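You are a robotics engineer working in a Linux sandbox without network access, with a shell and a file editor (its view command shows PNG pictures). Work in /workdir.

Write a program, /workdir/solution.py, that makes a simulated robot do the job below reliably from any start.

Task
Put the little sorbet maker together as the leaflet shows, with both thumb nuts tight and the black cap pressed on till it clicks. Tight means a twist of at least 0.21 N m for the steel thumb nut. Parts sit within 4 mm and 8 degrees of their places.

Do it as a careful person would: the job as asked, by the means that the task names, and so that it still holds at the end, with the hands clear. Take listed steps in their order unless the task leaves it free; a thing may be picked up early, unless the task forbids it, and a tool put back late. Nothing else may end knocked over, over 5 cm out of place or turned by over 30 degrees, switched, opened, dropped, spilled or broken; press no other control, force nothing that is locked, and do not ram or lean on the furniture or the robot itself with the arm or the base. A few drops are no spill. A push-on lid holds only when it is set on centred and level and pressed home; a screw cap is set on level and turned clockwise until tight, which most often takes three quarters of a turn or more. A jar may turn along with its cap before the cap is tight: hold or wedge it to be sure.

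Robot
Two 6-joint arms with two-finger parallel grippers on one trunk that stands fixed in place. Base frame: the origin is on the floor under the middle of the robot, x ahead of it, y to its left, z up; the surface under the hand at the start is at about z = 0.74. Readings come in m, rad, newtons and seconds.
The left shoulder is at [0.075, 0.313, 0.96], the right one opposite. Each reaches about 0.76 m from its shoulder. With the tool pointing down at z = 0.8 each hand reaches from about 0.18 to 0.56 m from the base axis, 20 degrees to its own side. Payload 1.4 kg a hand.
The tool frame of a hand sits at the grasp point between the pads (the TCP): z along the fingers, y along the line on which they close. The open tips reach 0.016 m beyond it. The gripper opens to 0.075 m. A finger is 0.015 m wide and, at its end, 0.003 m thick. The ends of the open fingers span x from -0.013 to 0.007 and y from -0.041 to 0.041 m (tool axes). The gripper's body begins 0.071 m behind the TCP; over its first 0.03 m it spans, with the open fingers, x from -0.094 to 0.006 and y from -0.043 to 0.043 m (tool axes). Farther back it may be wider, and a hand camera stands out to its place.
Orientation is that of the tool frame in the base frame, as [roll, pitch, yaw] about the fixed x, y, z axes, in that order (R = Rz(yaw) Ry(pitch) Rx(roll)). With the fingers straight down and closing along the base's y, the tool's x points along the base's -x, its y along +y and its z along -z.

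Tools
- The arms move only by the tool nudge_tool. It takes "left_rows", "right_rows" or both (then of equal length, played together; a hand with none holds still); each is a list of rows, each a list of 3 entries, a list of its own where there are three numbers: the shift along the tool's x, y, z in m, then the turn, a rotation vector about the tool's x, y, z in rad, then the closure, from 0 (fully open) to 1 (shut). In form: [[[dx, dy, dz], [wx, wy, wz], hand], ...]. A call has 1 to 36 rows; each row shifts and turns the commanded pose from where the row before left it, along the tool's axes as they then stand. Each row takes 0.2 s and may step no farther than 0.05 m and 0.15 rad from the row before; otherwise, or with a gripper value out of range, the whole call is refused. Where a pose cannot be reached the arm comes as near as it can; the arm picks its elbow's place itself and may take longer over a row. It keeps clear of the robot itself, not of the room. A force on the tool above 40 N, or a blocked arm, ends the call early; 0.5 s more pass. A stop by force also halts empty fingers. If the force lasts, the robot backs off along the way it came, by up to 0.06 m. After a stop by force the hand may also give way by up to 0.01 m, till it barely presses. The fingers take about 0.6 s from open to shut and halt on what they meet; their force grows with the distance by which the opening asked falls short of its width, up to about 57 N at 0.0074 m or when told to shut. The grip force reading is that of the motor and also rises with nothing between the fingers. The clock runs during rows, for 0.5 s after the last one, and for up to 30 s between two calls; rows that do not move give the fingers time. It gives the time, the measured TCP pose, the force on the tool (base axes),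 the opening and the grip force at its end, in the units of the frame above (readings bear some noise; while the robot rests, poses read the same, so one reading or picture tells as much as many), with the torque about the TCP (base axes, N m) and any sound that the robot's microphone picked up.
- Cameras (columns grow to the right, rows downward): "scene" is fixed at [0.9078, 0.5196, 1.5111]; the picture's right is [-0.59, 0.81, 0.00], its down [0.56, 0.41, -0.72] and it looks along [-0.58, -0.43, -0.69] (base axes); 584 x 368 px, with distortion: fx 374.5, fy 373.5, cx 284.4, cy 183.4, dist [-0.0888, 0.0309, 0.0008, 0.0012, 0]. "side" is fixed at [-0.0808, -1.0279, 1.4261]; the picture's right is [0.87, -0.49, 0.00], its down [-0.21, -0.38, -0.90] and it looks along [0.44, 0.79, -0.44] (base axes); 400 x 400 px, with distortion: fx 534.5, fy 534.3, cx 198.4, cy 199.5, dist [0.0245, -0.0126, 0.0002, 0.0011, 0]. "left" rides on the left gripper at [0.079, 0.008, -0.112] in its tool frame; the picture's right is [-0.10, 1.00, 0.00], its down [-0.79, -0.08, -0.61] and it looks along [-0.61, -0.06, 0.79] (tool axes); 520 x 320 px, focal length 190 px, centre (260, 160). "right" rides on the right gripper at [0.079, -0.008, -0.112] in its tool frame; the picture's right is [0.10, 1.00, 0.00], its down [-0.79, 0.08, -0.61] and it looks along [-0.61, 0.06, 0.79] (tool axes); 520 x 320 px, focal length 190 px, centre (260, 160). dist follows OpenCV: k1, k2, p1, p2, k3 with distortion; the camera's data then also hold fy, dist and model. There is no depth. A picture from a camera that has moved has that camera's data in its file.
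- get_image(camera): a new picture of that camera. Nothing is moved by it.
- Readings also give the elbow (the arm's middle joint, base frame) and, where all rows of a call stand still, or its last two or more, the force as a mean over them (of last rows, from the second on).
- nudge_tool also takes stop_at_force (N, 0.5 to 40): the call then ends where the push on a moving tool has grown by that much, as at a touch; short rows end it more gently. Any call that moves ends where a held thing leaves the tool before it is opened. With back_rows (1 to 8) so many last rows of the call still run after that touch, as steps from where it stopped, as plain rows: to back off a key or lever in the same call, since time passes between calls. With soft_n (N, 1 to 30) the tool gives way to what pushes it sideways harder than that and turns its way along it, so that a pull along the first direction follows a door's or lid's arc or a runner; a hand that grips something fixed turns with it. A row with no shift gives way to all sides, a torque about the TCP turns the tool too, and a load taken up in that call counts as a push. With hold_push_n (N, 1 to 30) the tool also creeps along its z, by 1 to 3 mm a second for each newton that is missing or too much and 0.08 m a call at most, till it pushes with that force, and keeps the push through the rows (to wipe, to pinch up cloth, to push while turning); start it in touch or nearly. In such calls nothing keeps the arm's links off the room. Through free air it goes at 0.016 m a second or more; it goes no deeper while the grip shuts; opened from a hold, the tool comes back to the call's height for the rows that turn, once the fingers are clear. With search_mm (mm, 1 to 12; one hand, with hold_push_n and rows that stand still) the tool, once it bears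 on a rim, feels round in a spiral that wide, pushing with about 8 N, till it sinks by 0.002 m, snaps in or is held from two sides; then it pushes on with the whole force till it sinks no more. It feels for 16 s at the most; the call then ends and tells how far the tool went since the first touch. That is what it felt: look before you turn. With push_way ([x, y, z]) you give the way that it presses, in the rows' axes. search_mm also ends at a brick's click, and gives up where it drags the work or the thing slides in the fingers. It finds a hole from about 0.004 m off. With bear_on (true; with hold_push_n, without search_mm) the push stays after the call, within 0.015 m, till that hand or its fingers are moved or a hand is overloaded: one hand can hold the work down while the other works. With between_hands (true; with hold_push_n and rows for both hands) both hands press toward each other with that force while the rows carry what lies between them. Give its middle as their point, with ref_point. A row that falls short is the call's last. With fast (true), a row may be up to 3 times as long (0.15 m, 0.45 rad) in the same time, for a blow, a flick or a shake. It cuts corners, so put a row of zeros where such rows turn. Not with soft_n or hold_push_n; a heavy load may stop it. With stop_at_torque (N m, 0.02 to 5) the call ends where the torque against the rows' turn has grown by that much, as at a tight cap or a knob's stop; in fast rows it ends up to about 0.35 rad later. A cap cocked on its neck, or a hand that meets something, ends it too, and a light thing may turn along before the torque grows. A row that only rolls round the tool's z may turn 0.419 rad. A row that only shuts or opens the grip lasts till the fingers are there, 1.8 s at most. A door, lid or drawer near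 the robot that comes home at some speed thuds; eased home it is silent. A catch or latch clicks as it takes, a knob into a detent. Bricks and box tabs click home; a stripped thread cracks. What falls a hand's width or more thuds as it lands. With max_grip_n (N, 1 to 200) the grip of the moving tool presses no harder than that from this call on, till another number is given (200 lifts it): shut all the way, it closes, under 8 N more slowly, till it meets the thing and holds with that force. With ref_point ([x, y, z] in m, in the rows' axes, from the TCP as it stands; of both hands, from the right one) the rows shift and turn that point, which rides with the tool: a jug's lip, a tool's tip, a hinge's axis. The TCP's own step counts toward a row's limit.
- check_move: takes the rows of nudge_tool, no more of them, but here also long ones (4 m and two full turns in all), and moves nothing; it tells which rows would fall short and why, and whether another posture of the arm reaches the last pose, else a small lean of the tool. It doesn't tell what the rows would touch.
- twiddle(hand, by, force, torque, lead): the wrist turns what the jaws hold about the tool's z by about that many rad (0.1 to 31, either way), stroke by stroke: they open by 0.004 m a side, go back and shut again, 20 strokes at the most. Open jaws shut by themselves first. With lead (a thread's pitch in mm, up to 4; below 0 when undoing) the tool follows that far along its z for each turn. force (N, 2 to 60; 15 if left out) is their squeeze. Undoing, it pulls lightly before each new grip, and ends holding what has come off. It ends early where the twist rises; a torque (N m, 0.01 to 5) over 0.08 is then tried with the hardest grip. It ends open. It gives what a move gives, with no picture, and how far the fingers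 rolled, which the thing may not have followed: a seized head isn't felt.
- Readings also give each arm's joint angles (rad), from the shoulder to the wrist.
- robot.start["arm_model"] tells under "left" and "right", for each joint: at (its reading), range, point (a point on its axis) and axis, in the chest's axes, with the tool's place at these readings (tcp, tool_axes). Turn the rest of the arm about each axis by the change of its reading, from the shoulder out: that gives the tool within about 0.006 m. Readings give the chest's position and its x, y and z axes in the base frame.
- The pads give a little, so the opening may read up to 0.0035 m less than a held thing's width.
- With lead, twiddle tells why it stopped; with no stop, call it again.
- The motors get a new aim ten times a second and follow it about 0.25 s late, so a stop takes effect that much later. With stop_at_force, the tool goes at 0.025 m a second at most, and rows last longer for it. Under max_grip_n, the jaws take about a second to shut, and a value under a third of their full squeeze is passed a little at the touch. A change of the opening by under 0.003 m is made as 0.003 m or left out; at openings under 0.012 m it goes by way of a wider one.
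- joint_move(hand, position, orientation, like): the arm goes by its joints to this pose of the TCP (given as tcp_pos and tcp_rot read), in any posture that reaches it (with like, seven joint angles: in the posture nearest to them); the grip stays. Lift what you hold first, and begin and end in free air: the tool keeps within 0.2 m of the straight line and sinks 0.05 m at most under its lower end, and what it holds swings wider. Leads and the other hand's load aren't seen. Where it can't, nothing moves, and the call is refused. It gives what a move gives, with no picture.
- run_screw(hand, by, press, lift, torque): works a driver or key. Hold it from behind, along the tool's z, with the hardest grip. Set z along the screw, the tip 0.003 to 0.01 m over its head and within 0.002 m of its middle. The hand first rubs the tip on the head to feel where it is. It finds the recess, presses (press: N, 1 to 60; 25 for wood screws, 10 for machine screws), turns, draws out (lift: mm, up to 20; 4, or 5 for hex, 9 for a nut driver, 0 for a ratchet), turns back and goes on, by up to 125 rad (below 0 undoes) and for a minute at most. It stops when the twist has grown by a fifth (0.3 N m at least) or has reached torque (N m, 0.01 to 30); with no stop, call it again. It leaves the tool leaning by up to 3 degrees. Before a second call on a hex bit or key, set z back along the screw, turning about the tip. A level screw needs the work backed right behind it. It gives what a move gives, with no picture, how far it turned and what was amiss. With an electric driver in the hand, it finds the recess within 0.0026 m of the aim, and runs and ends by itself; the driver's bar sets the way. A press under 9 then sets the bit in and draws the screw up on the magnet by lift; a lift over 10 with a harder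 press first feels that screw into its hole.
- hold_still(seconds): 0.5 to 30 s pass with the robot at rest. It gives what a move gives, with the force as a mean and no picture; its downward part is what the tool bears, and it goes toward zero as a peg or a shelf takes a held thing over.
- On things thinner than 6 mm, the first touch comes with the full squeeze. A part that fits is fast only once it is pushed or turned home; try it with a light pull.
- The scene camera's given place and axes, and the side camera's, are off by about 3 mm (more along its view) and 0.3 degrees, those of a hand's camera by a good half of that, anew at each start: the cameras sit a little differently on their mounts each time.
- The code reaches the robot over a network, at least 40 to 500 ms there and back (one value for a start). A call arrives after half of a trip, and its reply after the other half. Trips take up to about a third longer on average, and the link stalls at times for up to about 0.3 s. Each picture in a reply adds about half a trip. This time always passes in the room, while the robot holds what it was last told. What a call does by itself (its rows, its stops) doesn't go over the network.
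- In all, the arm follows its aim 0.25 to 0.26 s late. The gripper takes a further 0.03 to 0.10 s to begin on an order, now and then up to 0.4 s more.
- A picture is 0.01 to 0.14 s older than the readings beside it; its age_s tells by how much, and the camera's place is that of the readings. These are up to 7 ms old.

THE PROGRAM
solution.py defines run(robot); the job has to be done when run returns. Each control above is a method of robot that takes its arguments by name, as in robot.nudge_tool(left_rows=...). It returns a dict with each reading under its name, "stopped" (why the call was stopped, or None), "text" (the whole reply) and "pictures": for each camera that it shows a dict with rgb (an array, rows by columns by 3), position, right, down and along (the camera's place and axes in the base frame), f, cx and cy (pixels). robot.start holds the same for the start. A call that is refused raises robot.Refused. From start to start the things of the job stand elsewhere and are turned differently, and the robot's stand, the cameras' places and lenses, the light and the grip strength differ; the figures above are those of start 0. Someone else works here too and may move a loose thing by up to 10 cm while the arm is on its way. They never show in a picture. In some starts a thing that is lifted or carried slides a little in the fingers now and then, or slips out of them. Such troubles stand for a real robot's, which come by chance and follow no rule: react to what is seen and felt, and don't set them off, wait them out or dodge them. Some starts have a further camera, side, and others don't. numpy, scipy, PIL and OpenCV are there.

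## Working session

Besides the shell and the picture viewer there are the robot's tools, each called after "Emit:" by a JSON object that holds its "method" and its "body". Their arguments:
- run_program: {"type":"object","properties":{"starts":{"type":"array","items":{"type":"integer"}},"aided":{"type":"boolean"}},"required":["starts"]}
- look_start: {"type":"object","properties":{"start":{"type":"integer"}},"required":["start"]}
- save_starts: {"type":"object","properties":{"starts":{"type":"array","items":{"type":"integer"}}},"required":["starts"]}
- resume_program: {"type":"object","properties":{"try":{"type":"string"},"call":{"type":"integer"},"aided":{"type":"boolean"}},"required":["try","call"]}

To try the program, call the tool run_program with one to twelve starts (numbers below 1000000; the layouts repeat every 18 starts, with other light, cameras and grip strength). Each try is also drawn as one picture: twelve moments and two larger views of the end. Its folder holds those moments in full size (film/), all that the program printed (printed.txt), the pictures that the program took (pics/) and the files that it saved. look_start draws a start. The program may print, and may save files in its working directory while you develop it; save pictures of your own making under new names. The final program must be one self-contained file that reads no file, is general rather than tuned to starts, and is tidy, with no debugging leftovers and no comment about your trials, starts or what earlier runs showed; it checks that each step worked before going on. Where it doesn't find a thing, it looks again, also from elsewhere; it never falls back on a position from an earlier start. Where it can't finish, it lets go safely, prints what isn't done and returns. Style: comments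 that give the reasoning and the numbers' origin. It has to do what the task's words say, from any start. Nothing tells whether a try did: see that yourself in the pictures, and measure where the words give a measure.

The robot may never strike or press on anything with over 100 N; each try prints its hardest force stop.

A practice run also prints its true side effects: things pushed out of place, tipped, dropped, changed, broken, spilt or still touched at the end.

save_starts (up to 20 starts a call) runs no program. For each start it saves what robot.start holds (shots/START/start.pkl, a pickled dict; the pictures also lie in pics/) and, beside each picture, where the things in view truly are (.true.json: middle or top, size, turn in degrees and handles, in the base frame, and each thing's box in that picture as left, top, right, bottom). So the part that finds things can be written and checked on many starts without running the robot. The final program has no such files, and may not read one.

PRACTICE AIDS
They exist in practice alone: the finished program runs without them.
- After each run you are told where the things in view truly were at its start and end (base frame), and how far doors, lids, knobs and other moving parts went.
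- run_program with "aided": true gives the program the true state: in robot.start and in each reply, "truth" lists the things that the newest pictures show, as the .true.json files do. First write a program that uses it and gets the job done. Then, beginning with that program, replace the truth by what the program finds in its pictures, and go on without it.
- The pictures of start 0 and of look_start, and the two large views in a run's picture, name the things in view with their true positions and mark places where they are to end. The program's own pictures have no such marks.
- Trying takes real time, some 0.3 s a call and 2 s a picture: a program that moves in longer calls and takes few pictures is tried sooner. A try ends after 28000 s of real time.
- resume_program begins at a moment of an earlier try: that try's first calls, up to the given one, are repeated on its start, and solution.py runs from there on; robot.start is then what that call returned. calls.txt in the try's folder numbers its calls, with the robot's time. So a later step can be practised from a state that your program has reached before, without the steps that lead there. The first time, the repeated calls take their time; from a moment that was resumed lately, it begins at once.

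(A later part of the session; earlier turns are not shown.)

```bash
cd /workdir; cat src/a_math.py src/b_kin.py src/c_arm.py
```

```text
import copy
import functools
import itertools

import cv2
import numpy as np
from scipy import sparse
from scipy.ndimage import maximum_filter1d
from scipy.sparse.csgraph import connected_components
from scipy.spatial import ConvexHull
from scipy.spatial.transform import Rotation

# ----------------------------------------------------------------------------
# Geometry helpers. A pose is a 4x4 matrix; most helpers also take stacks.
# ----------------------------------------------------------------------------
EX, EY, EZ = np.eye(3)
DEG = np.pi / 180
MM = 0.001


def unit(v):
    return v / np.maximum(np.linalg.norm(v, axis=-1, keepdims=True), 1e-12)


def norm(v):
    return np.linalg.norm(v, axis=-1)


def wrap(angle, period=2 * np.pi):
    return (angle + period / 2) % period - period / 2


def shift(*xyz):
    """Pose that shifts by a vector, or by x, y, z."""
    v = np.asarray(xyz[0] if len(xyz) == 1 else xyz, float)
    T = np.broadcast_to(np.eye(4), v.shape[:-1] + (4, 4)).copy()
    T[..., :3, 3] = v
    return T


def spin(axis, angle):
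    """Pose that turns about the coordinate axis 0, 1 or 2."""
    angle = np.asarray(angle, float)
    T = np.broadcast_to(np.eye(4), angle.shape + (4, 4)).copy()
    i, j = (axis + 1) % 3, (axis + 2) % 3
    T[..., i, i] = T[..., j, j] = np.cos(angle)
    T[..., j, i] = np.sin(angle)
    T[..., i, j] = -np.sin(angle)
    return T


def make_pose(position, R):
    T = shift(position)
    T[..., :3, :3] = R
    return T


def inv(T):
    R = np.swapaxes(T[..., :3, :3], -1, -2)
    return make_pose(-(R @ T[..., :3, 3:])[..., 0], R)


def apply(T, points):
    return points @ np.swapaxes(T[..., :3, :3], -1, -2) + (T[..., None, :3, 3] if T.ndim > 2 else T[:3, 3])


def moved(T, step):
    """T shifted by step[:3] and turned about its own origin by step[3:] (base axes)."""
    return make_pose(T[:3, 3] + step[:3], Rotation.from_rotvec(step[3:]).as_matrix() @ T[:3, :3])


def difference(A, B):
    """The step for which moved(B, step) is A."""
    return np.r_[A[:3, 3] - B[:3, 3], Rotation.from_matrix(A[:3, :3] @ B[:3, :3].T).as_rotvec()]


def heading(T):
    """Turn about the vertical of a pose that stands about upright."""
    return np.arctan2(T[1, 0] - T[0, 1], T[0, 0] + T[1, 1])


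def tilt(T):
    return np.arccos(np.clip(T[2, 2], -1, 1))


def upright(position, yaw=0.0):
    return shift(position) @ spin(2, yaw)


def line(A, B, step=0.01, turn=0.05):
    """Poses on the straight way from A (left out) to B."""
    d = difference(B, A)
    n = max(1, int(np.ceil(max(norm(d[:3]) / step, norm(d[3:]) / turn))))
    return np.array([moved(A, d * i / n) for i in range(1, n + 1)])


def grid(reach, step):
    """Points round zero, as far as reach (one number for each axis) and step apart."""
    axes = [np.arange(-(r // step), r // step + 1) * step for r in np.asarray(reach) + 1e-9]
    return np.stack(np.meshgrid(*axes), -1).reshape(-1, len(axes))


class Trouble(Exception):
    """A step did not work; the text says what was seen or felt."""


# ----------------------------------------------------------------------------
# Kinematics. Lengths and ranges are those of robot.start["arm_model"]. Both
# arms use the same joint signs here: swing, shoulder, elbow, wrist pitch, wrist
# yaw and roll, all zero with the upper arm upright and the tool pointing ahead.
# ----------------------------------------------------------------------------
SHOULDER = {"left": np.array([0.06, 0.3, 0.96]), "right": np.array([0.06, -0.3, 0.96])}
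LINKS = np.array([[0, 0, 0], [0.02, 0, 0], [0, 0, 0.264], [0.245, 0, 0.06], [0.074, 0, 0], [0, 0, 0]])
JOINT_AXES = [2, 1, 1, 1, 2, 0]
FLANGE_TO_TCP = shift(0.1663, 0, -0.044) @ spin(1, np.pi / 2)
# The elbow's lower end is where the arm is almost straight, not its stop.
Q_MIN = np.array([-2.0, -1.53, -1.15, -1.535, -1.535, -2.059])
Q_MAX = np.array([2.0, 2.05, 1.48, 1.535, 1.535, 2.059])
# Rough masses of the links after the shoulder (kg), only to shape the sag.
LINK_MASS = np.array([1.47, 0.98, 0.47, 0.40, 0.70])
GRAVITY = -9.81 * EZ
NO_LOAD = np.zeros(4)       # a load is its centre in the tool frame and its mass


def joint_frames(side, q):
    """The frames after each joint and, last, the TCP's: shape (..., 7, 4, 4)."""
    T, frames = shift(SHOULDER[side]), []
    for j in range(6):
        T = T @ shift(LINKS[j]) @ spin(JOINT_AXES[j], q[..., j])
        frames.append(T)
    return np.stack(frames + [T @ FLANGE_TO_TCP], -3)


def forward(side, q):
    return joint_frames(side, q)[..., 6, :, :]


def jacobian(frames, point):
    """Shift of a point on the hand and turn of the hand for each joint (6x6)."""
    axes = frames[range(6), :3, JOINT_AXES]
    return np.vstack([np.cross(axes, point - frames[:6, :3, 3]).T, axes.T])


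def inverse(side, T):
    """Joint angles with the elbow up; NaN where the pose is too far away."""
    F = T @ inv(FLANGE_TO_TCP)
    wrist = F[..., :3, 3] - SHOULDER[side]
    swing = np.arctan2(wrist[..., 1], wrist[..., 0])
    R = spin(2, -swing) @ F
    pitch = wrap(np.arctan2(-R[..., 2, 0], R[..., 0, 0]) - 1.2) + 1.2
    yaw = np.arcsin(np.clip(R[..., 1, 0], -1, 1))
    roll = np.arctan2(-R[..., 1, 2], R[..., 1, 1])
    x = np.hypot(wrist[..., 0], wrist[..., 1]) - LINKS[1, 0] - LINKS[4, 0] * np.cos(pitch)
    z = wrist[..., 2] + LINKS[4, 0] * np.sin(pitch)
    upper, fore = LINKS[2, 2], norm(LINKS[3])
    with np.errstate(invalid="ignore"):
        bend = np.arccos((x * x + z * z - upper ** 2 - fore ** 2) / (2 * upper * fore))
    shoulder = np.arctan2(x, z) - np.arctan2(fore * np.sin(bend), upper + fore * np.cos(bend))
    elbow = bend - np.arctan2(LINKS[3, 0], LINKS[3, 2])
    return np.stack([swing, shoulder, elbow, pitch - shoulder - elbow, yaw, roll], -1)


def joint_room(q):
    """Distance to the nearest joint limit (rad); below zero out of reach."""
    return np.nan_to_num(np.minimum(q - Q_MIN, Q_MAX - q), nan=-1).min(-1)


def gravity_torque(frames, load=NO_LOAD, link_mass=LINK_MASS):
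    """Torque of the links' weight and of a load on each joint."""
    origins = frames[..., :3, 3]
    hand = apply(frames[..., 6, :, :], np.array([[-0.04, 0, -0.09], load[:3]]))
    centres = np.concatenate([(origins[..., 1:5, :] + origins[..., 2:6, :]) / 2, hand], -2)
    masses = np.r_[link_mass, load[3]]
    torques = []
    for j, first in enumerate([0, 0, 1, 2, 3, 4]):
        moment = masses[first:] @ (centres[..., first:, :] - origins[..., j, None, :])
        torques.append((frames[..., j, :3, JOINT_AXES[j]] * np.cross(moment, GRAVITY)).sum(-1))
    return np.stack(torques, -1)


# ----------------------------------------------------------------------------
# One arm: its readings, its calibration and the rows that move it.
# ----------------------------------------------------------------------------
# How far a moving joint trails its command, and half the play of its gear
# (rad); both measured by moving single joints to and fro under the camera.
FRICTION_LAG = np.array([5.0, 10.0, 10.0, 8.0, 7.5, 5.0]) * 1e-3
GEAR_PLAY = np.array([2.8, 0.65, 0.3, 0.2, 0.8, 0.8]) * 1e-3
# The joints' springiness (N m/rad), from how far they sag under the parts' weights.
STIFFNESS = np.array([80, 80, 80, 10, 10, 10])
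# Half the play that the arm's own weight takes up, and the torque (N m) that it needs for that.
WEIGHT_PLAY = np.array([0, 5.0, 0, 2.0, 1.6, 0]) * 1e-3
PLAY_TORQUE = np.array([1, 0.3, 1, 0.08, 0.08, 1])
# Unknowns of the calibration: joint offsets, sag per N m, the place of the arm's foot and that of the camera
# on its mount. Their expected values and spreads are from fits to some thousand pictures in all postures.
OFFSET, SAG, FOOT, MOUNT = (slice(6 * i, 6 * i + 6) for i in range(4))
ERROR_MEAN = np.r_[[0, 0, -1, 0, 0, 0], [0, 0.8, 1.05, 4.2, 10.5, 45], [3, 0, -1, 0, -17, 0], [0] * 6] * 1e-3
ERROR_SPREAD = np.r_[[7, 7, 7, 45, 25, 50], [0.001, 0.15, 0.4, 0.5, 1, 10], [11, 3, 3, 3, 6, 3],
                     [1.6, 1.6, 1.6, 2, 2, 6]] * 1e-3
FULL_OPENING = 0.075


def camera_pose(picture):
    u, _, vt = np.linalg.svd(np.array([picture[axis] for axis in ("right", "down", "along")]).T)
    return make_pose(picture["position"], u @ vt)


def camera_mount(side):
    """The hand camera's pose in the tool frame, as the readings have it."""
    sign = 1 if side == "left" else -1
    R = Rotation.from_euler("xyz", [-37.77, 0, 90 + sign * 5.6], degrees=True).as_matrix()
    return make_pose([0.079, sign * 0.0077, -0.1124], R)


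class Arm:
    def __init__(self, robot, side):
        self.robot, self.side = robot, side
        self.errors = ERROR_MEAN.copy()
        self.way = np.zeros(6)      # each joint's last direction of travel, -1 to 1
        self.play = np.zeros(6)     # where each gear stands in its play, -1 to 1
        self.bias = np.zeros(6)     # command less reading, apart from friction
        self.skew = np.zeros(6)     # the camera's reading less the tool's, which is constant in the base frame
        self.closure, self.load = 0.0, NO_LOAD
        self.held = self.grip = None    # the body in the fingers, and its pose in the tool frame
        self.astray = False         # whether a stop has made the commanded pose unsure
        self.read(robot.start)
        self.aim = forward(side, self.q)    # the commanded pose, which no reading tells
        self.goal = self.q.copy()           # the joint angles that the command should give

    def read(self, reply):
        side = self.side
        R = Rotation.from_euler("xyz", reply[side + "_tcp_rot"]).as_matrix()
        self.q = inverse(side, make_pose(reply[side + "_tcp_pos"], R))
        self.opening = reply[side + "_opening"]
        self.force = np.array(reply[side + "_ft_force"])
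        self.torque = np.array(reply[side + "_ft_torque"])
        self.reply = reply
        extra = [l for l in reply.get('text', '').split('\n') if not l.startswith(('t:', 'left', 'right', 'chest'))]
        if reply is not self.robot.start and (extra or reply['stopped']): print('   >>', reply['t'], reply['stopped'], extra, [k for k in reply if not k.startswith(('left', 'right', 'chest'))])

    def angles(self, camera):
        """The joint readings that go with a reading of the camera's pose, which is less noisy than the tool's."""
        return inverse(self.side, moved(camera, -self.skew) @ inv(camera_mount(self.side)))

    def true_frames(self, q, play):
        """Joint frames with the calibration's corrections applied."""
        e = self.errors
        torque = gravity_torque(joint_frames(self.side, q))
        frames = joint_frames(self.side, q + e[OFFSET] + e[SAG] * torque - GEAR_PLAY * play
                              + WEIGHT_PLAY * np.tanh(torque / PLAY_TORQUE))
        foot = shift(SHOULDER[self.side])
        return moved(foot, e[FOOT]) @ inv(foot) @ frames

    def mount(self):
        return moved(camera_mount(self.side), self.errors[MOUNT])

    @property
    def frames(self):
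        return self.true_frames(self.q, self.play)

    @property
    def pose(self):
        """Where the TCP truly is."""
        return self.frames[6]

    @property
    def target(self):
        """Where the TCP was last sent."""
        return self.true_frames(self.goal, self.play)[6]

    def solve(self, T, play=0.0):
        """The joint readings at which the TCP truly is at T; NaN out of reach."""
        q = inverse(self.side, T)
        for _ in range(3):
            q = inverse(self.side, forward(self.side, q) @ inv(self.true_frames(q, play)[..., 6, :, :]) @ T)
        return q

    def rows(self, path, push=0.0):
        """Rows that lead the joints through path, ahead of it by their friction and by the torques to push with."""
        rows = []
        for q, pushing in zip(path, np.broadcast_to(push, (len(path), 6))):
            change = q - self.goal
            self.way = np.clip(self.way + change / 0.003, -1, 1)
            self.play = np.clip(self.play + change / GEAR_PLAY, -1, 1)
            self.goal = q
            # The robot makes up for the weight of its links, but not for what the hand holds.
            torque = pushing - gravity_torque(joint_frames(self.side, q), self.load, np.zeros(5))
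            command = np.clip(q + self.bias + FRICTION_LAG * self.way + torque / STIFFNESS, Q_MIN, Q_MAX)
            for aim in line(self.aim, forward(self.side, command), 0.048, 0.145):
                step = difference(inv(self.aim) @ aim, np.eye(4))
                rows.append([step[:3].tolist(), step[3:].tolist(), float(self.closure)])
                self.aim = aim
        return rows

    def follow(self, path, push=0.0, **options):
        """Play a joint path, 0.2 s a point. Returns why it stopped early, if it did."""
        rows = self.rows(path, push)
        for first in range(0, len(rows), 36):
            self.read(self.robot.nudge_tool(**{self.side + "_rows": rows[first:first + 36]}, **options))
            if self.reply["stopped"]:
                self.lose_track()
                return self.reply["stopped"]
        return None

    def lose_track(self):
        """After a stop the robot takes its rows from about where the hand stands."""
        self.aim, self.goal, self.way, self.astray = forward(self.side, self.q), self.q.copy(), np.zeros(6), True

    def pushing(self, point, force):
        """The joint torques that push with force at a point of the tool frame."""
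        return force @ jacobian(self.frames, apply(self.pose, point))[:3]

    def learn(self, share=0.6):
        """In free air, take what the joints still miss into the next commands."""
        self.bias += share * np.clip(self.goal - self.q, -0.03, 0.03)

    def resync(self):
        """In free air, make the commanded pose known again; joint_move takes absolute poses."""
        angles = Rotation.from_matrix(self.aim[:3, :3]).as_euler("xyz")
        try:
            self.read(self.robot.joint_move(hand=self.side, position=self.aim[:3, 3].tolist(),
                                            orientation=angles.tolist()))
            self.astray = False
        except self.robot.Refused:
            pass

    def glide(self, corners, pace=0.13):
        """Straight joint moves from corner to corner, each begun and ended gently."""
        path = [self.goal]
        for q in corners:
            n = int(np.ceil(np.abs(q - path[-1]).max() / pace)) + 3
            speeds = np.minimum(np.minimum(np.arange(n) + 0.7, np.arange(n)[::-1] + 0.3) / 2.5, 1)
            path += list(path[-1] + np.outer(np.cumsum(speeds) / speeds.sum(), q - path[-1]))
        return self.follow(path[1:])

    def freeze(self):
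        """Command the joints to where they are, so that friction holds those that are not moved next."""
        self.goal, self.way = self.q.copy(), np.zeros(6)

    def straight(self, T, step=0.008):
        """The joint path on which the TCP goes straight from its target to T."""
        path = self.solve(line(self.target, T, step, 6 * step), self.play)
        if joint_room(path).min() < 0:
            raise Trouble("a straight move is out of reach")
        return path
```

```bash
cd /workdir; cat src/d_view.py src/e_shape.py
```

```text
# ----------------------------------------------------------------------------
# Pictures of the hand cameras, and the calibration of the arms from them.
# ----------------------------------------------------------------------------
# A finger in slices from its tip: z, from x, to x, thickness (tool frame, mm).
FINGER = np.array([[16, -5, 1, 3], [0, -14, 7, 7], [-55, -64, 13, 25], [-69, -94, 13, 27]]) * MM


def gripper_corners(opening):
    """Corners of the two fingers and of the gripper's body (tool frame)."""
    finger = np.array([[x, opening / 2 + y, z] for z, *xs, thick in FINGER for x in xs for y in (0, thick)])
    body = np.array(list(itertools.product([-0.094, 0.01], [-0.043, 0.043], [-0.069, -0.105])))
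    return [finger, finger * [1, -1, 1], body]


GREEN, RED, BLACK = range(3)
# What the calibration leaves unexplained in a picture's pose (m, rad): in its own postures, and in far other ones.
VIEW_SPREAD = np.array([0.4 * MM] * 3 + [0.0008] * 3)
LOOSE_VIEW = np.array([2.5 * MM] * 3 + [0.008] * 3)


class View:
    """A picture of a hand's camera, with the state of the arm when it was taken."""

    def __init__(self, arm, picture):
        self.arm, self.rgb, self.f = arm, picture["rgb"], picture["f"]
        # Array indices count from the middle of the first pixel.
        self.centre = np.array([picture["cx"], picture["cy"]]) - 0.5
        self.reading = camera_pose(picture)
        self.skew = difference(self.reading, forward(arm.side, arm.q) @ camera_mount(arm.side))
        self.q, self.play, self.opening = arm.angles(self.reading), arm.play.copy(), arm.opening
        self.rest = np.zeros(6)
        self.place(self.rest)
        self.spread, self.blockers = VIEW_SPREAD, []
        self.clear = cv2.erode(self.free_mask(4), np.ones((5, 5)), borderValue=0) / np.float32(255)
        # Lightness and colour; the colour counts extra, as green on grey differs in little else.
        smooth = cv2.GaussianBlur(self.rgb.astype(np.float32), (0, 0), 0.6)
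        self.colour = cv2.cvtColor(smooth, cv2.COLOR_RGB2YCrCb) * np.float32([1, 1.5, 1.5])
        # How green, red and black each pixel is, from 0 to 1. Wood has under 2.2 times as much red as green.
        r, g, b = np.moveaxis(smooth, 2, 0)
        self.tints = np.clip(np.dstack([14 * (g - r) / (r + g + 20) - 0.7, 8 * (r - 2.2 * g) / (r + g + b + 20) - 0.25,
                                        2.5 - smooth.max(2) / 35]), 0, 1)
        self.faint = 5.0        # step in colour per pixel at which an edge counts half
        self.field = cv2.GaussianBlur(edge_field(self.colour, self.faint) * self.clear[..., None], (0, 0), 0.8)

    def place(self, rest):
        """Set the camera's pose from the calibration and a small rest beyond it."""
        self.frames = self.arm.true_frames(self.q, self.play)
        self.camera = moved(self.frames[6] @ self.arm.mount(), rest)
        self.tool = self.camera @ inv(self.arm.mount())

    def set_camera(self, camera):
        self.rest = difference(camera, self.frames[6] @ self.arm.mount())
        self.place(self.rest)

    def by_errors(self):
        """Derivative of the camera's pose by the arm's calibration unknowns."""
        position, R = self.camera[:3, 3], self.tool[:3, :3]
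        joints = jacobian(self.frames, position)
        foot = np.eye(6)
        foot[:3, 3:] = np.cross(np.eye(3), position - SHOULDER[self.arm.side]).T
        return np.hstack([joints, joints * gravity_torque(self.frames), foot, np.kron(np.eye(2), R)])

    def project(self, points):
        """Pixels and depths of points in the base frame."""
        c = (points - self.camera[:3, 3]) @ self.camera[:3, :3]
        return c[..., :2] / np.maximum(c[..., 2:], 1e-3) * self.f + self.centre, c[..., 2]

    def rays(self, pixels):
        c = np.concatenate([(pixels - self.centre) / self.f, np.ones(pixels.shape[:-1] + (1,))], -1)
        return unit(c @ self.camera[:3, :3].T)

    def by_point(self, points):
        """Derivative of the pixels by the points: shape (n, 2, 3)."""
        R = self.camera[:3, :3]
        c = (points - self.camera[:3, 3]) @ R
        z = np.maximum(c[:, 2], 1e-3)[:, None, None]
        return self.f / z * (R.T[None, :2] - c[:, :2, None] / z * R[:, 2])

    def free_mask(self, margin):
        """Nonzero where the hand's own gripper does not cover the picture."""
        mask = np.full(self.rgb.shape[:2], 255, np.uint8)
        for corners in gripper_corners(self.opening):
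            pixels = self.project(apply(self.tool, corners))[0]
            cv2.fillConvexPoly(mask, cv2.convexHull(np.round(pixels).astype(np.int32)), 0)
        mask[280:, 150:370] = 0     # the wrist behind the body
        return cv2.erode(mask, cv2.getStructuringElement(cv2.MORPH_ELLIPSE, (2 * margin + 1,) * 2))


def find_features(view):
    sift = cv2.SIFT_create(1500, contrastThreshold=0.02, enable_precise_upscale=True)
    keys, codes = sift.detectAndCompute(cv2.cvtColor(view.rgb, cv2.COLOR_RGB2GRAY), view.free_mask(9))
    return np.array([key.pt for key in keys]), np.sqrt(codes / codes.sum(1, keepdims=True))


def match_features(a, b, features_a, features_b, gate):
    """Index pairs of like features whose rays pass each other within gate (rad)."""
    (pixels_a, codes_a), (pixels_b, codes_b) = features_a, features_b
    rays_a, rays_b = a.rays(pixels_a), b.rays(pixels_b)
    base = unit(b.camera[:3, 3] - a.camera[:3, 3])
    possible = ((np.abs(unit(np.cross(base, rays_a)) @ rays_b.T) < gate) & (rays_a @ rays_b.T > 0.5)
                & ((rays_a @ base)[:, None] - rays_b @ base > -gate))
    cost = np.where(possible, 2 - 2 * codes_a @ codes_b.T, 4)
    best, second = np.partition(cost, 1, axis=1)[:, :2].T
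    partner = cost.argmin(1)
    i = np.flatnonzero((best < 0.64 * second) & (best < 0.22) & (cost.argmin(0)[partner] == np.arange(len(cost))))
    j = partner[i]
    if gate > 0.05:
        # While the poses are still degrees off, the pairs must agree among themselves.
        if len(i) < 15:
            return i[:0], j[:0]
        _, agree = cv2.findEssentialMat((pixels_a[i] - a.centre) / a.f, (pixels_b[j] - b.centre) / b.f, np.eye(3),
                                        cv2.USAC_ACCURATE, 0.999, 0.8 / a.f)
        keep = agree[:, 0] > 0 if agree is not None and agree.sum() >= 12 else np.zeros(len(i), bool)
        i, j = i[keep], j[keep]
    return i, j


def feature_tracks(views, features, gate):
    """Features that show the same point: view index, point index and pixel of each."""
    starts = np.cumsum([0] + [len(pixels) for pixels, _ in features])
    links = [np.zeros((0, 2), int)]
    for m, n in itertools.combinations(range(len(views)), 2):
        if views[m].camera[:3, 2] @ views[n].camera[:3, 2] > 0.4:
            i, j = match_features(views[m], views[n], features[m], features[n], gate)
            links.append(np.c_[i + starts[m], j + starts[n]])
    links = np.vstack(links)
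    graph = sparse.coo_matrix((np.ones(len(links)), links.T), shape=(starts[-1],) * 2)
    count, point = connected_components(graph, directed=False)
    view = np.repeat(np.arange(len(views)), np.diff(starts))
    size = np.bincount(point)
    distinct = np.bincount(np.unique(point * len(views) + view) // len(views), minlength=count)
    keep = (size[point] >= 2) & (distinct[point] == size[point])
    return view[keep], np.unique(point[keep], return_inverse=True)[1], np.vstack([f[0] for f in features])[keep]


def feature_equations(views, tracks, scale):
    """Normal equations for the cameras' poses, the points triangulated and taken out."""
    view, point, pixels = tracks
    count = point.max() + 1
    origin = np.array([v.camera[:3, 3] for v in views])[view]

    def per_point(values):
        total = np.zeros((count,) + values.shape[1:])
        np.add.at(total, point, values)
        return total

    rays, miss, by_point = np.zeros((len(view), 3)), np.zeros((len(view), 2)), np.zeros((len(view), 2, 3))
    for k, v in enumerate(views):
        rays[view == k] = v.rays(pixels[view == k])
    across = np.eye(3) - rays[:, :, None] * rays[:, None]
    points = np.linalg.solve(per_point(across) + 1e-7 * np.eye(3), per_point(across @ origin[..., None]))[..., 0]
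    depth = np.zeros(len(view))
    for repeat in range(3):
        for k, v in enumerate(views):
            own = view == k
            seen, depth[own] = v.project(points[point[own]])
            miss[own], by_point[own] = seen - pixels[own], v.by_point(points[point[own]])
        in_front = per_point(1.0 * ((depth < 0.08) | (depth > 20)))[point] == 0
        weight = in_front / (1 + (miss ** 2).sum(1) / scale ** 2) ** 2 / 0.3 ** 2
        weighted = np.swapaxes(by_point, 1, 2) * weight[:, None, None]
        spread = np.linalg.inv(per_point(weighted @ by_point) + 0.01 * np.eye(3))
        step = -(spread @ per_point(weighted @ miss[..., None]))[..., 0]
        if repeat < 2:
            points += step
    miss += (by_point @ step[point][..., None])[..., 0]
    by_camera = np.concatenate([-by_point, np.cross(by_point, (points[point] - origin)[:, None])], 2)
    weighted = np.swapaxes(by_camera, 1, 2) * weight[:, None, None]
    coupling = np.zeros((len(views), 6, count, 3))
    coupling[view, :, point, :] = weighted @ by_point
    coupling = coupling.reshape(-1, count, 3)
    H = -np.einsum("apj,pjk->apk", coupling, spread).reshape(len(coupling), -1) @ coupling.reshape(len(coupling), -1).T
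    g = np.zeros(6 * len(views))
    for k in range(len(views)):
        own, block = view == k, slice(6 * k, 6 * k + 6)
        H[block, block] += (weighted[own] @ by_camera[own]).sum(0)
        g[block] = (weighted[own] @ miss[own][..., None]).sum(0)[:, 0]
    return H, g


# The spread of a body's pose when it stands on the table.
STANDING = np.array([0.05, 0.05, 0.5 * MM, 0.003, 0.003, 0.5])


def adjust(arms, views, H, g, bodies=()):
    """One step of the arms' error models, from normal equations for the cameras and for bodies on the table."""
    size, count = len(ERROR_MEAN) * len(arms), len(views)
    A = np.hstack([np.zeros((len(g), size)), np.eye(len(g))])
    for k, view in enumerate(views):
        first = len(ERROR_MEAN) * arms.index(view.arm)
        A[6 * k:6 * k + 6, first:first + len(ERROR_MEAN)] = view.by_errors()
    standing = [difference(b.pose, upright([*b.position[:2], TABLE], heading(b.pose))) for b in bodies]
    off = np.concatenate([arm.errors - ERROR_MEAN for arm in arms] + [view.rest for view in views] + standing)
    stiffness = np.concatenate([ERROR_SPREAD] * len(arms) + [VIEW_SPREAD] * count + [STANDING] * len(bodies)) ** -2
    step = -np.linalg.solve(A.T @ H @ A + np.diag(stiffness), A.T @ g + stiffness * off)
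    for arm, change in zip(arms, np.split(step[:size], len(arms))):
        arm.errors = arm.errors + change
    changes = step[size:].reshape(-1, 6)
    for view, change in zip(views, changes):
        view.rest = view.rest + change
        view.place(view.rest)
    for body, change in zip(bodies, changes[count:]):
        body.pose = moved(body.pose, change)


def calibrate(arms, views):
    """Fit both arms' error models to the features that the pictures share; returns these."""
    for arm in arms:
        arm.skew = np.mean([view.skew for view in views if view.arm is arm], 0)
    for view in views:
        view.q = view.arm.angles(view.reading)
        view.place(view.rest)
    features = [find_features(view) for view in views]
    # The first matches allow for the 6 degrees by which the readings may be off.
    for gate, scales in ((0.14, (8, 6, 4, 3, 2, 1.5, 1, 1)), (0.008, (1, 0.8, 0.8, 0.8))):
        tracks = feature_tracks(views, features, gate)
        if len(tracks[0]) < 50:
            raise Trouble("the pictures show too little to calibrate the arms")
        for scale in scales:
            adjust(arms, views, *feature_equations(views, tracks, scale))
    return tracks


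def level(arms, views, tracks, bodies):
    """Calibrate on, with bodies that stand on the table; that also makes the table level, at its nominal height."""
    for reach in (2, 1.5, 1, 1):
        # The shapes are a few tenths of a millimetre off all over, so their many edges count less.
        H, g = (0.03 * part for part in edge_equations(views, bodies, (), reach))
        by_features, pull = feature_equations(views, tracks, 0.8)
        H[:len(pull), :len(pull)] += by_features
        g[:len(pull)] += pull
        adjust(arms, views, H, g, bodies)

# ----------------------------------------------------------------------------
# Shapes: the edges that a picture should show of a thing, and what it hides.
# ----------------------------------------------------------------------------
class Shape:
    """A thing made of turned and prismatic pieces; sizes are given in mm."""

    def __init__(self, name, spacing=1.5, folds=0):
        self.name, self.spacing = name, spacing * MM
        self.folds = folds      # how often it looks the same in a full turn; 0 if it is round
        self.points, self.tangents = np.zeros((0, 3)), np.zeros((0, 3))
        self.walls, self.discs, self.blocks, self.pinches, self.spots = [], [], [], [], {}
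        self.low, self.high = np.full(3, np.inf), np.full(3, -np.inf)

    def add(self, points, tangents):
        self.points = np.vstack([self.points, points])
        self.tangents = np.vstack([self.tangents, np.broadcast_to(tangents, points.shape)])
        return self.cover(points)

    def cover(self, points):
        self.low, self.high = np.minimum(self.low, points.min(0)), np.maximum(self.high, points.max(0))
        return self

    @property
    def middle(self):
        return (self.low + self.high) / 2

    def shares(self, length):
        n = max(2, round(length / self.spacing))
        return (np.arange(n) + 0.5) / n

    def edge(self, a, b):
        a, b = np.array(a) * MM, np.array(b) * MM
        return self.add(a + np.outer(self.shares(norm(b - a)), b - a), unit(b - a))

    def outline(self, corners, z):
        for a, b in zip(corners, np.roll(corners, -1, 0)):
            self.edge([*a, z], [*b, z])
        return self

    def circle(self, radius, z, at=(0, 0)):
        angle = 2 * np.pi * self.shares(2 * np.pi * radius * MM)
        ring = np.c_[np.cos(angle), np.sin(angle), 0 * angle]
        return self.add((radius * ring + [*at, z]) * MM, np.cross(EZ, ring))

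    def turned(self, profile, at=(0, 0), smooth=()):
        """A piece turned about z from (radius, z) points; smooth ones show no edge."""
        for i, (radius, z) in enumerate(profile):
            if radius > 0 and i not in smooth:
                self.circle(radius, z, at)
        for (r0, z0), (r1, z1) in itertools.pairwise(np.array(profile) * MM):
            (self.discs if z0 == z1 else self.walls).append((np.array([*at, 0]) * MM, r0, z0, r1, z1))
        return self

    def prism(self, corners, z0, z1):
        self.outline(corners, z0).outline(corners, z1)
        for corner in corners:
            self.edge([*corner, z0], [*corner, z1])
        return self.block(np.array([[*corner, z] for corner in corners for z in (z0, z1)]) * MM)

    def box(self, x, y, z):
        return self.prism(rectangle(x, y), *z)

    def block(self, corners):
        """A convex piece (m) that hides things but adds no edges."""
        self.blocks.append(np.unique(ConvexHull(corners).equations.round(6), axis=0))
        return self.cover(corners)

    def slab(self, x, y, z):
        return self.block(np.array(list(itertools.product(x, y, z))) * MM)

    def paint(self, tint, spots):
        """Spots inside the thing that show this tint from every side."""
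        self.spots[tint] = np.array(spots) * MM
        return self

    def skin(self):
        """Points about a centimetre apart on the edges and round walls."""
        ring = np.array([[np.cos(a), np.sin(a), 0] for a in np.arange(0, 360, 15) * DEG])
        points = np.vstack([self.points] + [at + (r0 + (r1 - r0) * s) * ring + (z0 + (z1 - z0) * s) * EZ
                                            for at, r0, z0, r1, z1 in self.walls for s in np.linspace(0, 1, 10)])
        return points[np.unique(np.floor(points / 0.012), axis=0, return_index=True)[1]]

    def pinch(self, centre, axes, width, cost=0.0):
        """A place to grip: its middle, the lines on which the fingers may close there, and its width."""
        for axis in np.atleast_2d(axes):
            self.pinches.append((np.array(centre) * MM, axis, width * MM, cost))
        return self

    def edges_from(self, eye):
        """Sharp edges and the outlines of round walls as seen from eye (own frame)."""
        points, tangents = [self.points], [self.tangents]
        for at, r0, z0, r1, z1 in self.walls:
            x, y, z = eye - at
            share = (r0 + (r1 - r0) * (z - z0) / (z1 - z0)) / np.hypot(x, y)
            if z1 > z0 and abs(share) < 1:
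                for angle in np.arctan2(y, x) + np.arccos(share) * np.array([-1, 1]):
                    out = np.array([np.cos(angle), np.sin(angle), 0])
                    a, b = at + r0 * out + z0 * EZ, at + r1 * out + z1 * EZ
                    points.append(a + np.outer(self.shares(norm(b - a)), b - a))
                    tangents.append(np.broadcast_to(unit(b - a), points[-1].shape))
        return np.vstack(points), np.vstack(tangents)

    def hides(self, eye, points):
        """Which points lie behind this shape as seen from eye (own frame)."""
        ray = points - eye
        end = 1 - 1.2 * MM / norm(ray)      # a point on the surface does not hide itself
        hidden = np.zeros(len(points), bool)
        with np.errstate(divide="ignore", invalid="ignore"):
            for at, r0, z0, r1, z1 in self.walls:
                e, slope = eye - at, (r1 - r0) / (z1 - z0)
                radius = r0 + slope * (e[2] - z0)
                a = ray[:, 0] ** 2 + ray[:, 1] ** 2 - (slope * ray[:, 2]) ** 2
                b = ray[:, :2] @ e[:2] - radius * slope * ray[:, 2]
                root = np.sqrt(b * b - a * (e[:2] @ e[:2] - radius ** 2))
                for t in ((-b - root) / a, (-b + root) / a):
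                    z = e[2] + t * ray[:, 2]
                    hidden |= (t > 0) & (t < end) & ((z - z0) * (z - z1) < 0)
            for at, r0, z, r1, _ in self.discs:
                t = (z - eye[2]) / ray[:, 2]
                radius = norm((eye - at + t[:, None] * ray)[:, :2])
                hidden |= (t > 0) & (t < end) & ((radius - r0) * (radius - r1) < 0)
            for faces in self.blocks:
                speed = ray @ faces[:, :3].T
                t = -(faces[:, :3] @ eye + faces[:, 3] + 0.1 * MM) / speed
                hidden |= np.where(speed < 0, t, 0).max(1) < np.minimum(np.where(speed >= 0, t, 1).min(1), end)
        return hidden

    def distance(self, points):
        """Distance of points (own frame) from the surface; below zero inside a block."""
        least = np.full(len(points), np.inf)
        for at, r0, z0, r1, z1 in self.walls + self.discs:
            r, z = np.hypot(points[:, 0] - at[0], points[:, 1] - at[1]) - r0, points[:, 2] - z0
            t = np.clip((r * (r1 - r0) + z * (z1 - z0)) / ((r1 - r0) ** 2 + (z1 - z0) ** 2), 0, 1)
            least = np.minimum(least, np.hypot(r - t * (r1 - r0), z - t * (z1 - z0)))
        for faces in self.blocks:
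            least = np.minimum(least, (faces[:, :3] @ points.T + faces[:, 3:]).max(0))
        return least


def rectangle(x, y):
    """Corners from two ranges; a single number is a width about zero."""
    (x0, x1), (y0, y1) = ((-v / 2, v / 2) if np.isscalar(v) else v for v in (x, y))
    return np.array([[x0, y0], [x1, y0], [x1, y1], [x0, y1]])


def hexagon(across_flats):
    angle = np.arange(6) * 60 * DEG
    return across_flats / np.sqrt(3) * np.c_[np.cos(angle), np.sin(angle)]


class Body:
    """A shape at a pose, with the spread (m, rad; base axes) that the pose may have."""

    def __init__(self, shape, pose, spread=None):
        self.shape, self.pose, self.spread = shape, pose, spread
        self.score = 0.0

    @property
    def position(self):
        return self.pose[:3, 3]


def in_sight(view, points, bodies):
    """Which points are in the picture and hidden neither by bodies nor by a hand."""
    pixels, depth = view.project(points)
    keep = (depth > 0.02) & (sample(view.clear, pixels) > 0.99)
    eye = view.camera[:3, 3]
    rays = unit(points - eye)
    for body in [*bodies, *view.blockers]:
        # Only rays that pass through the ball round a body need the exact test.
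        middle = apply(body.pose, body.shape.middle) - eye
        near = keep & (middle @ middle - np.maximum(rays @ middle, 0) ** 2 < norm(body.shape.high - body.shape.low) ** 2 / 4)
        if near.any():
            back = inv(body.pose)
            keep[near] = ~body.shape.hides(apply(back, eye), apply(back, points[near]))
    return keep


def visible_edges(view, body, others):
    """Edge points of body in sight: points, pixels, normals in the picture, weights."""
    points, tangents = body.shape.edges_from(apply(inv(body.pose), view.camera[:3, 3]))
    points, tangents = apply(body.pose, points), tangents @ body.pose[:3, :3].T
    keep = in_sight(view, points, [body, *others])
    points, pixels = points[keep], view.project(points[keep])[0]
    along = (view.by_point(points) @ tangents[keep][..., None])[..., 0]
    # Points that crowd in the picture tell no more than one every 3 pixels would.
    weights = np.minimum(norm(along) * body.shape.spacing / 3, 1)
    return points, pixels, unit(along)[:, ::-1] * [1, -1], weights


def sample(image, pixels):
    """Bilinear look-up; zero outside the picture."""
    flat = pixels.reshape(-1, 2).astype(np.float32)
    grid = np.pad(flat, ((0, -len(flat) % 1024 or 1024), (0, 0))).reshape(-1, 1024, 2)
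    values = cv2.remap(image, grid, None, cv2.INTER_LINEAR)
    return values.reshape(-1, *image.shape[2:])[:len(flat)].reshape(pixels.shape[:-1] + image.shape[2:])
```

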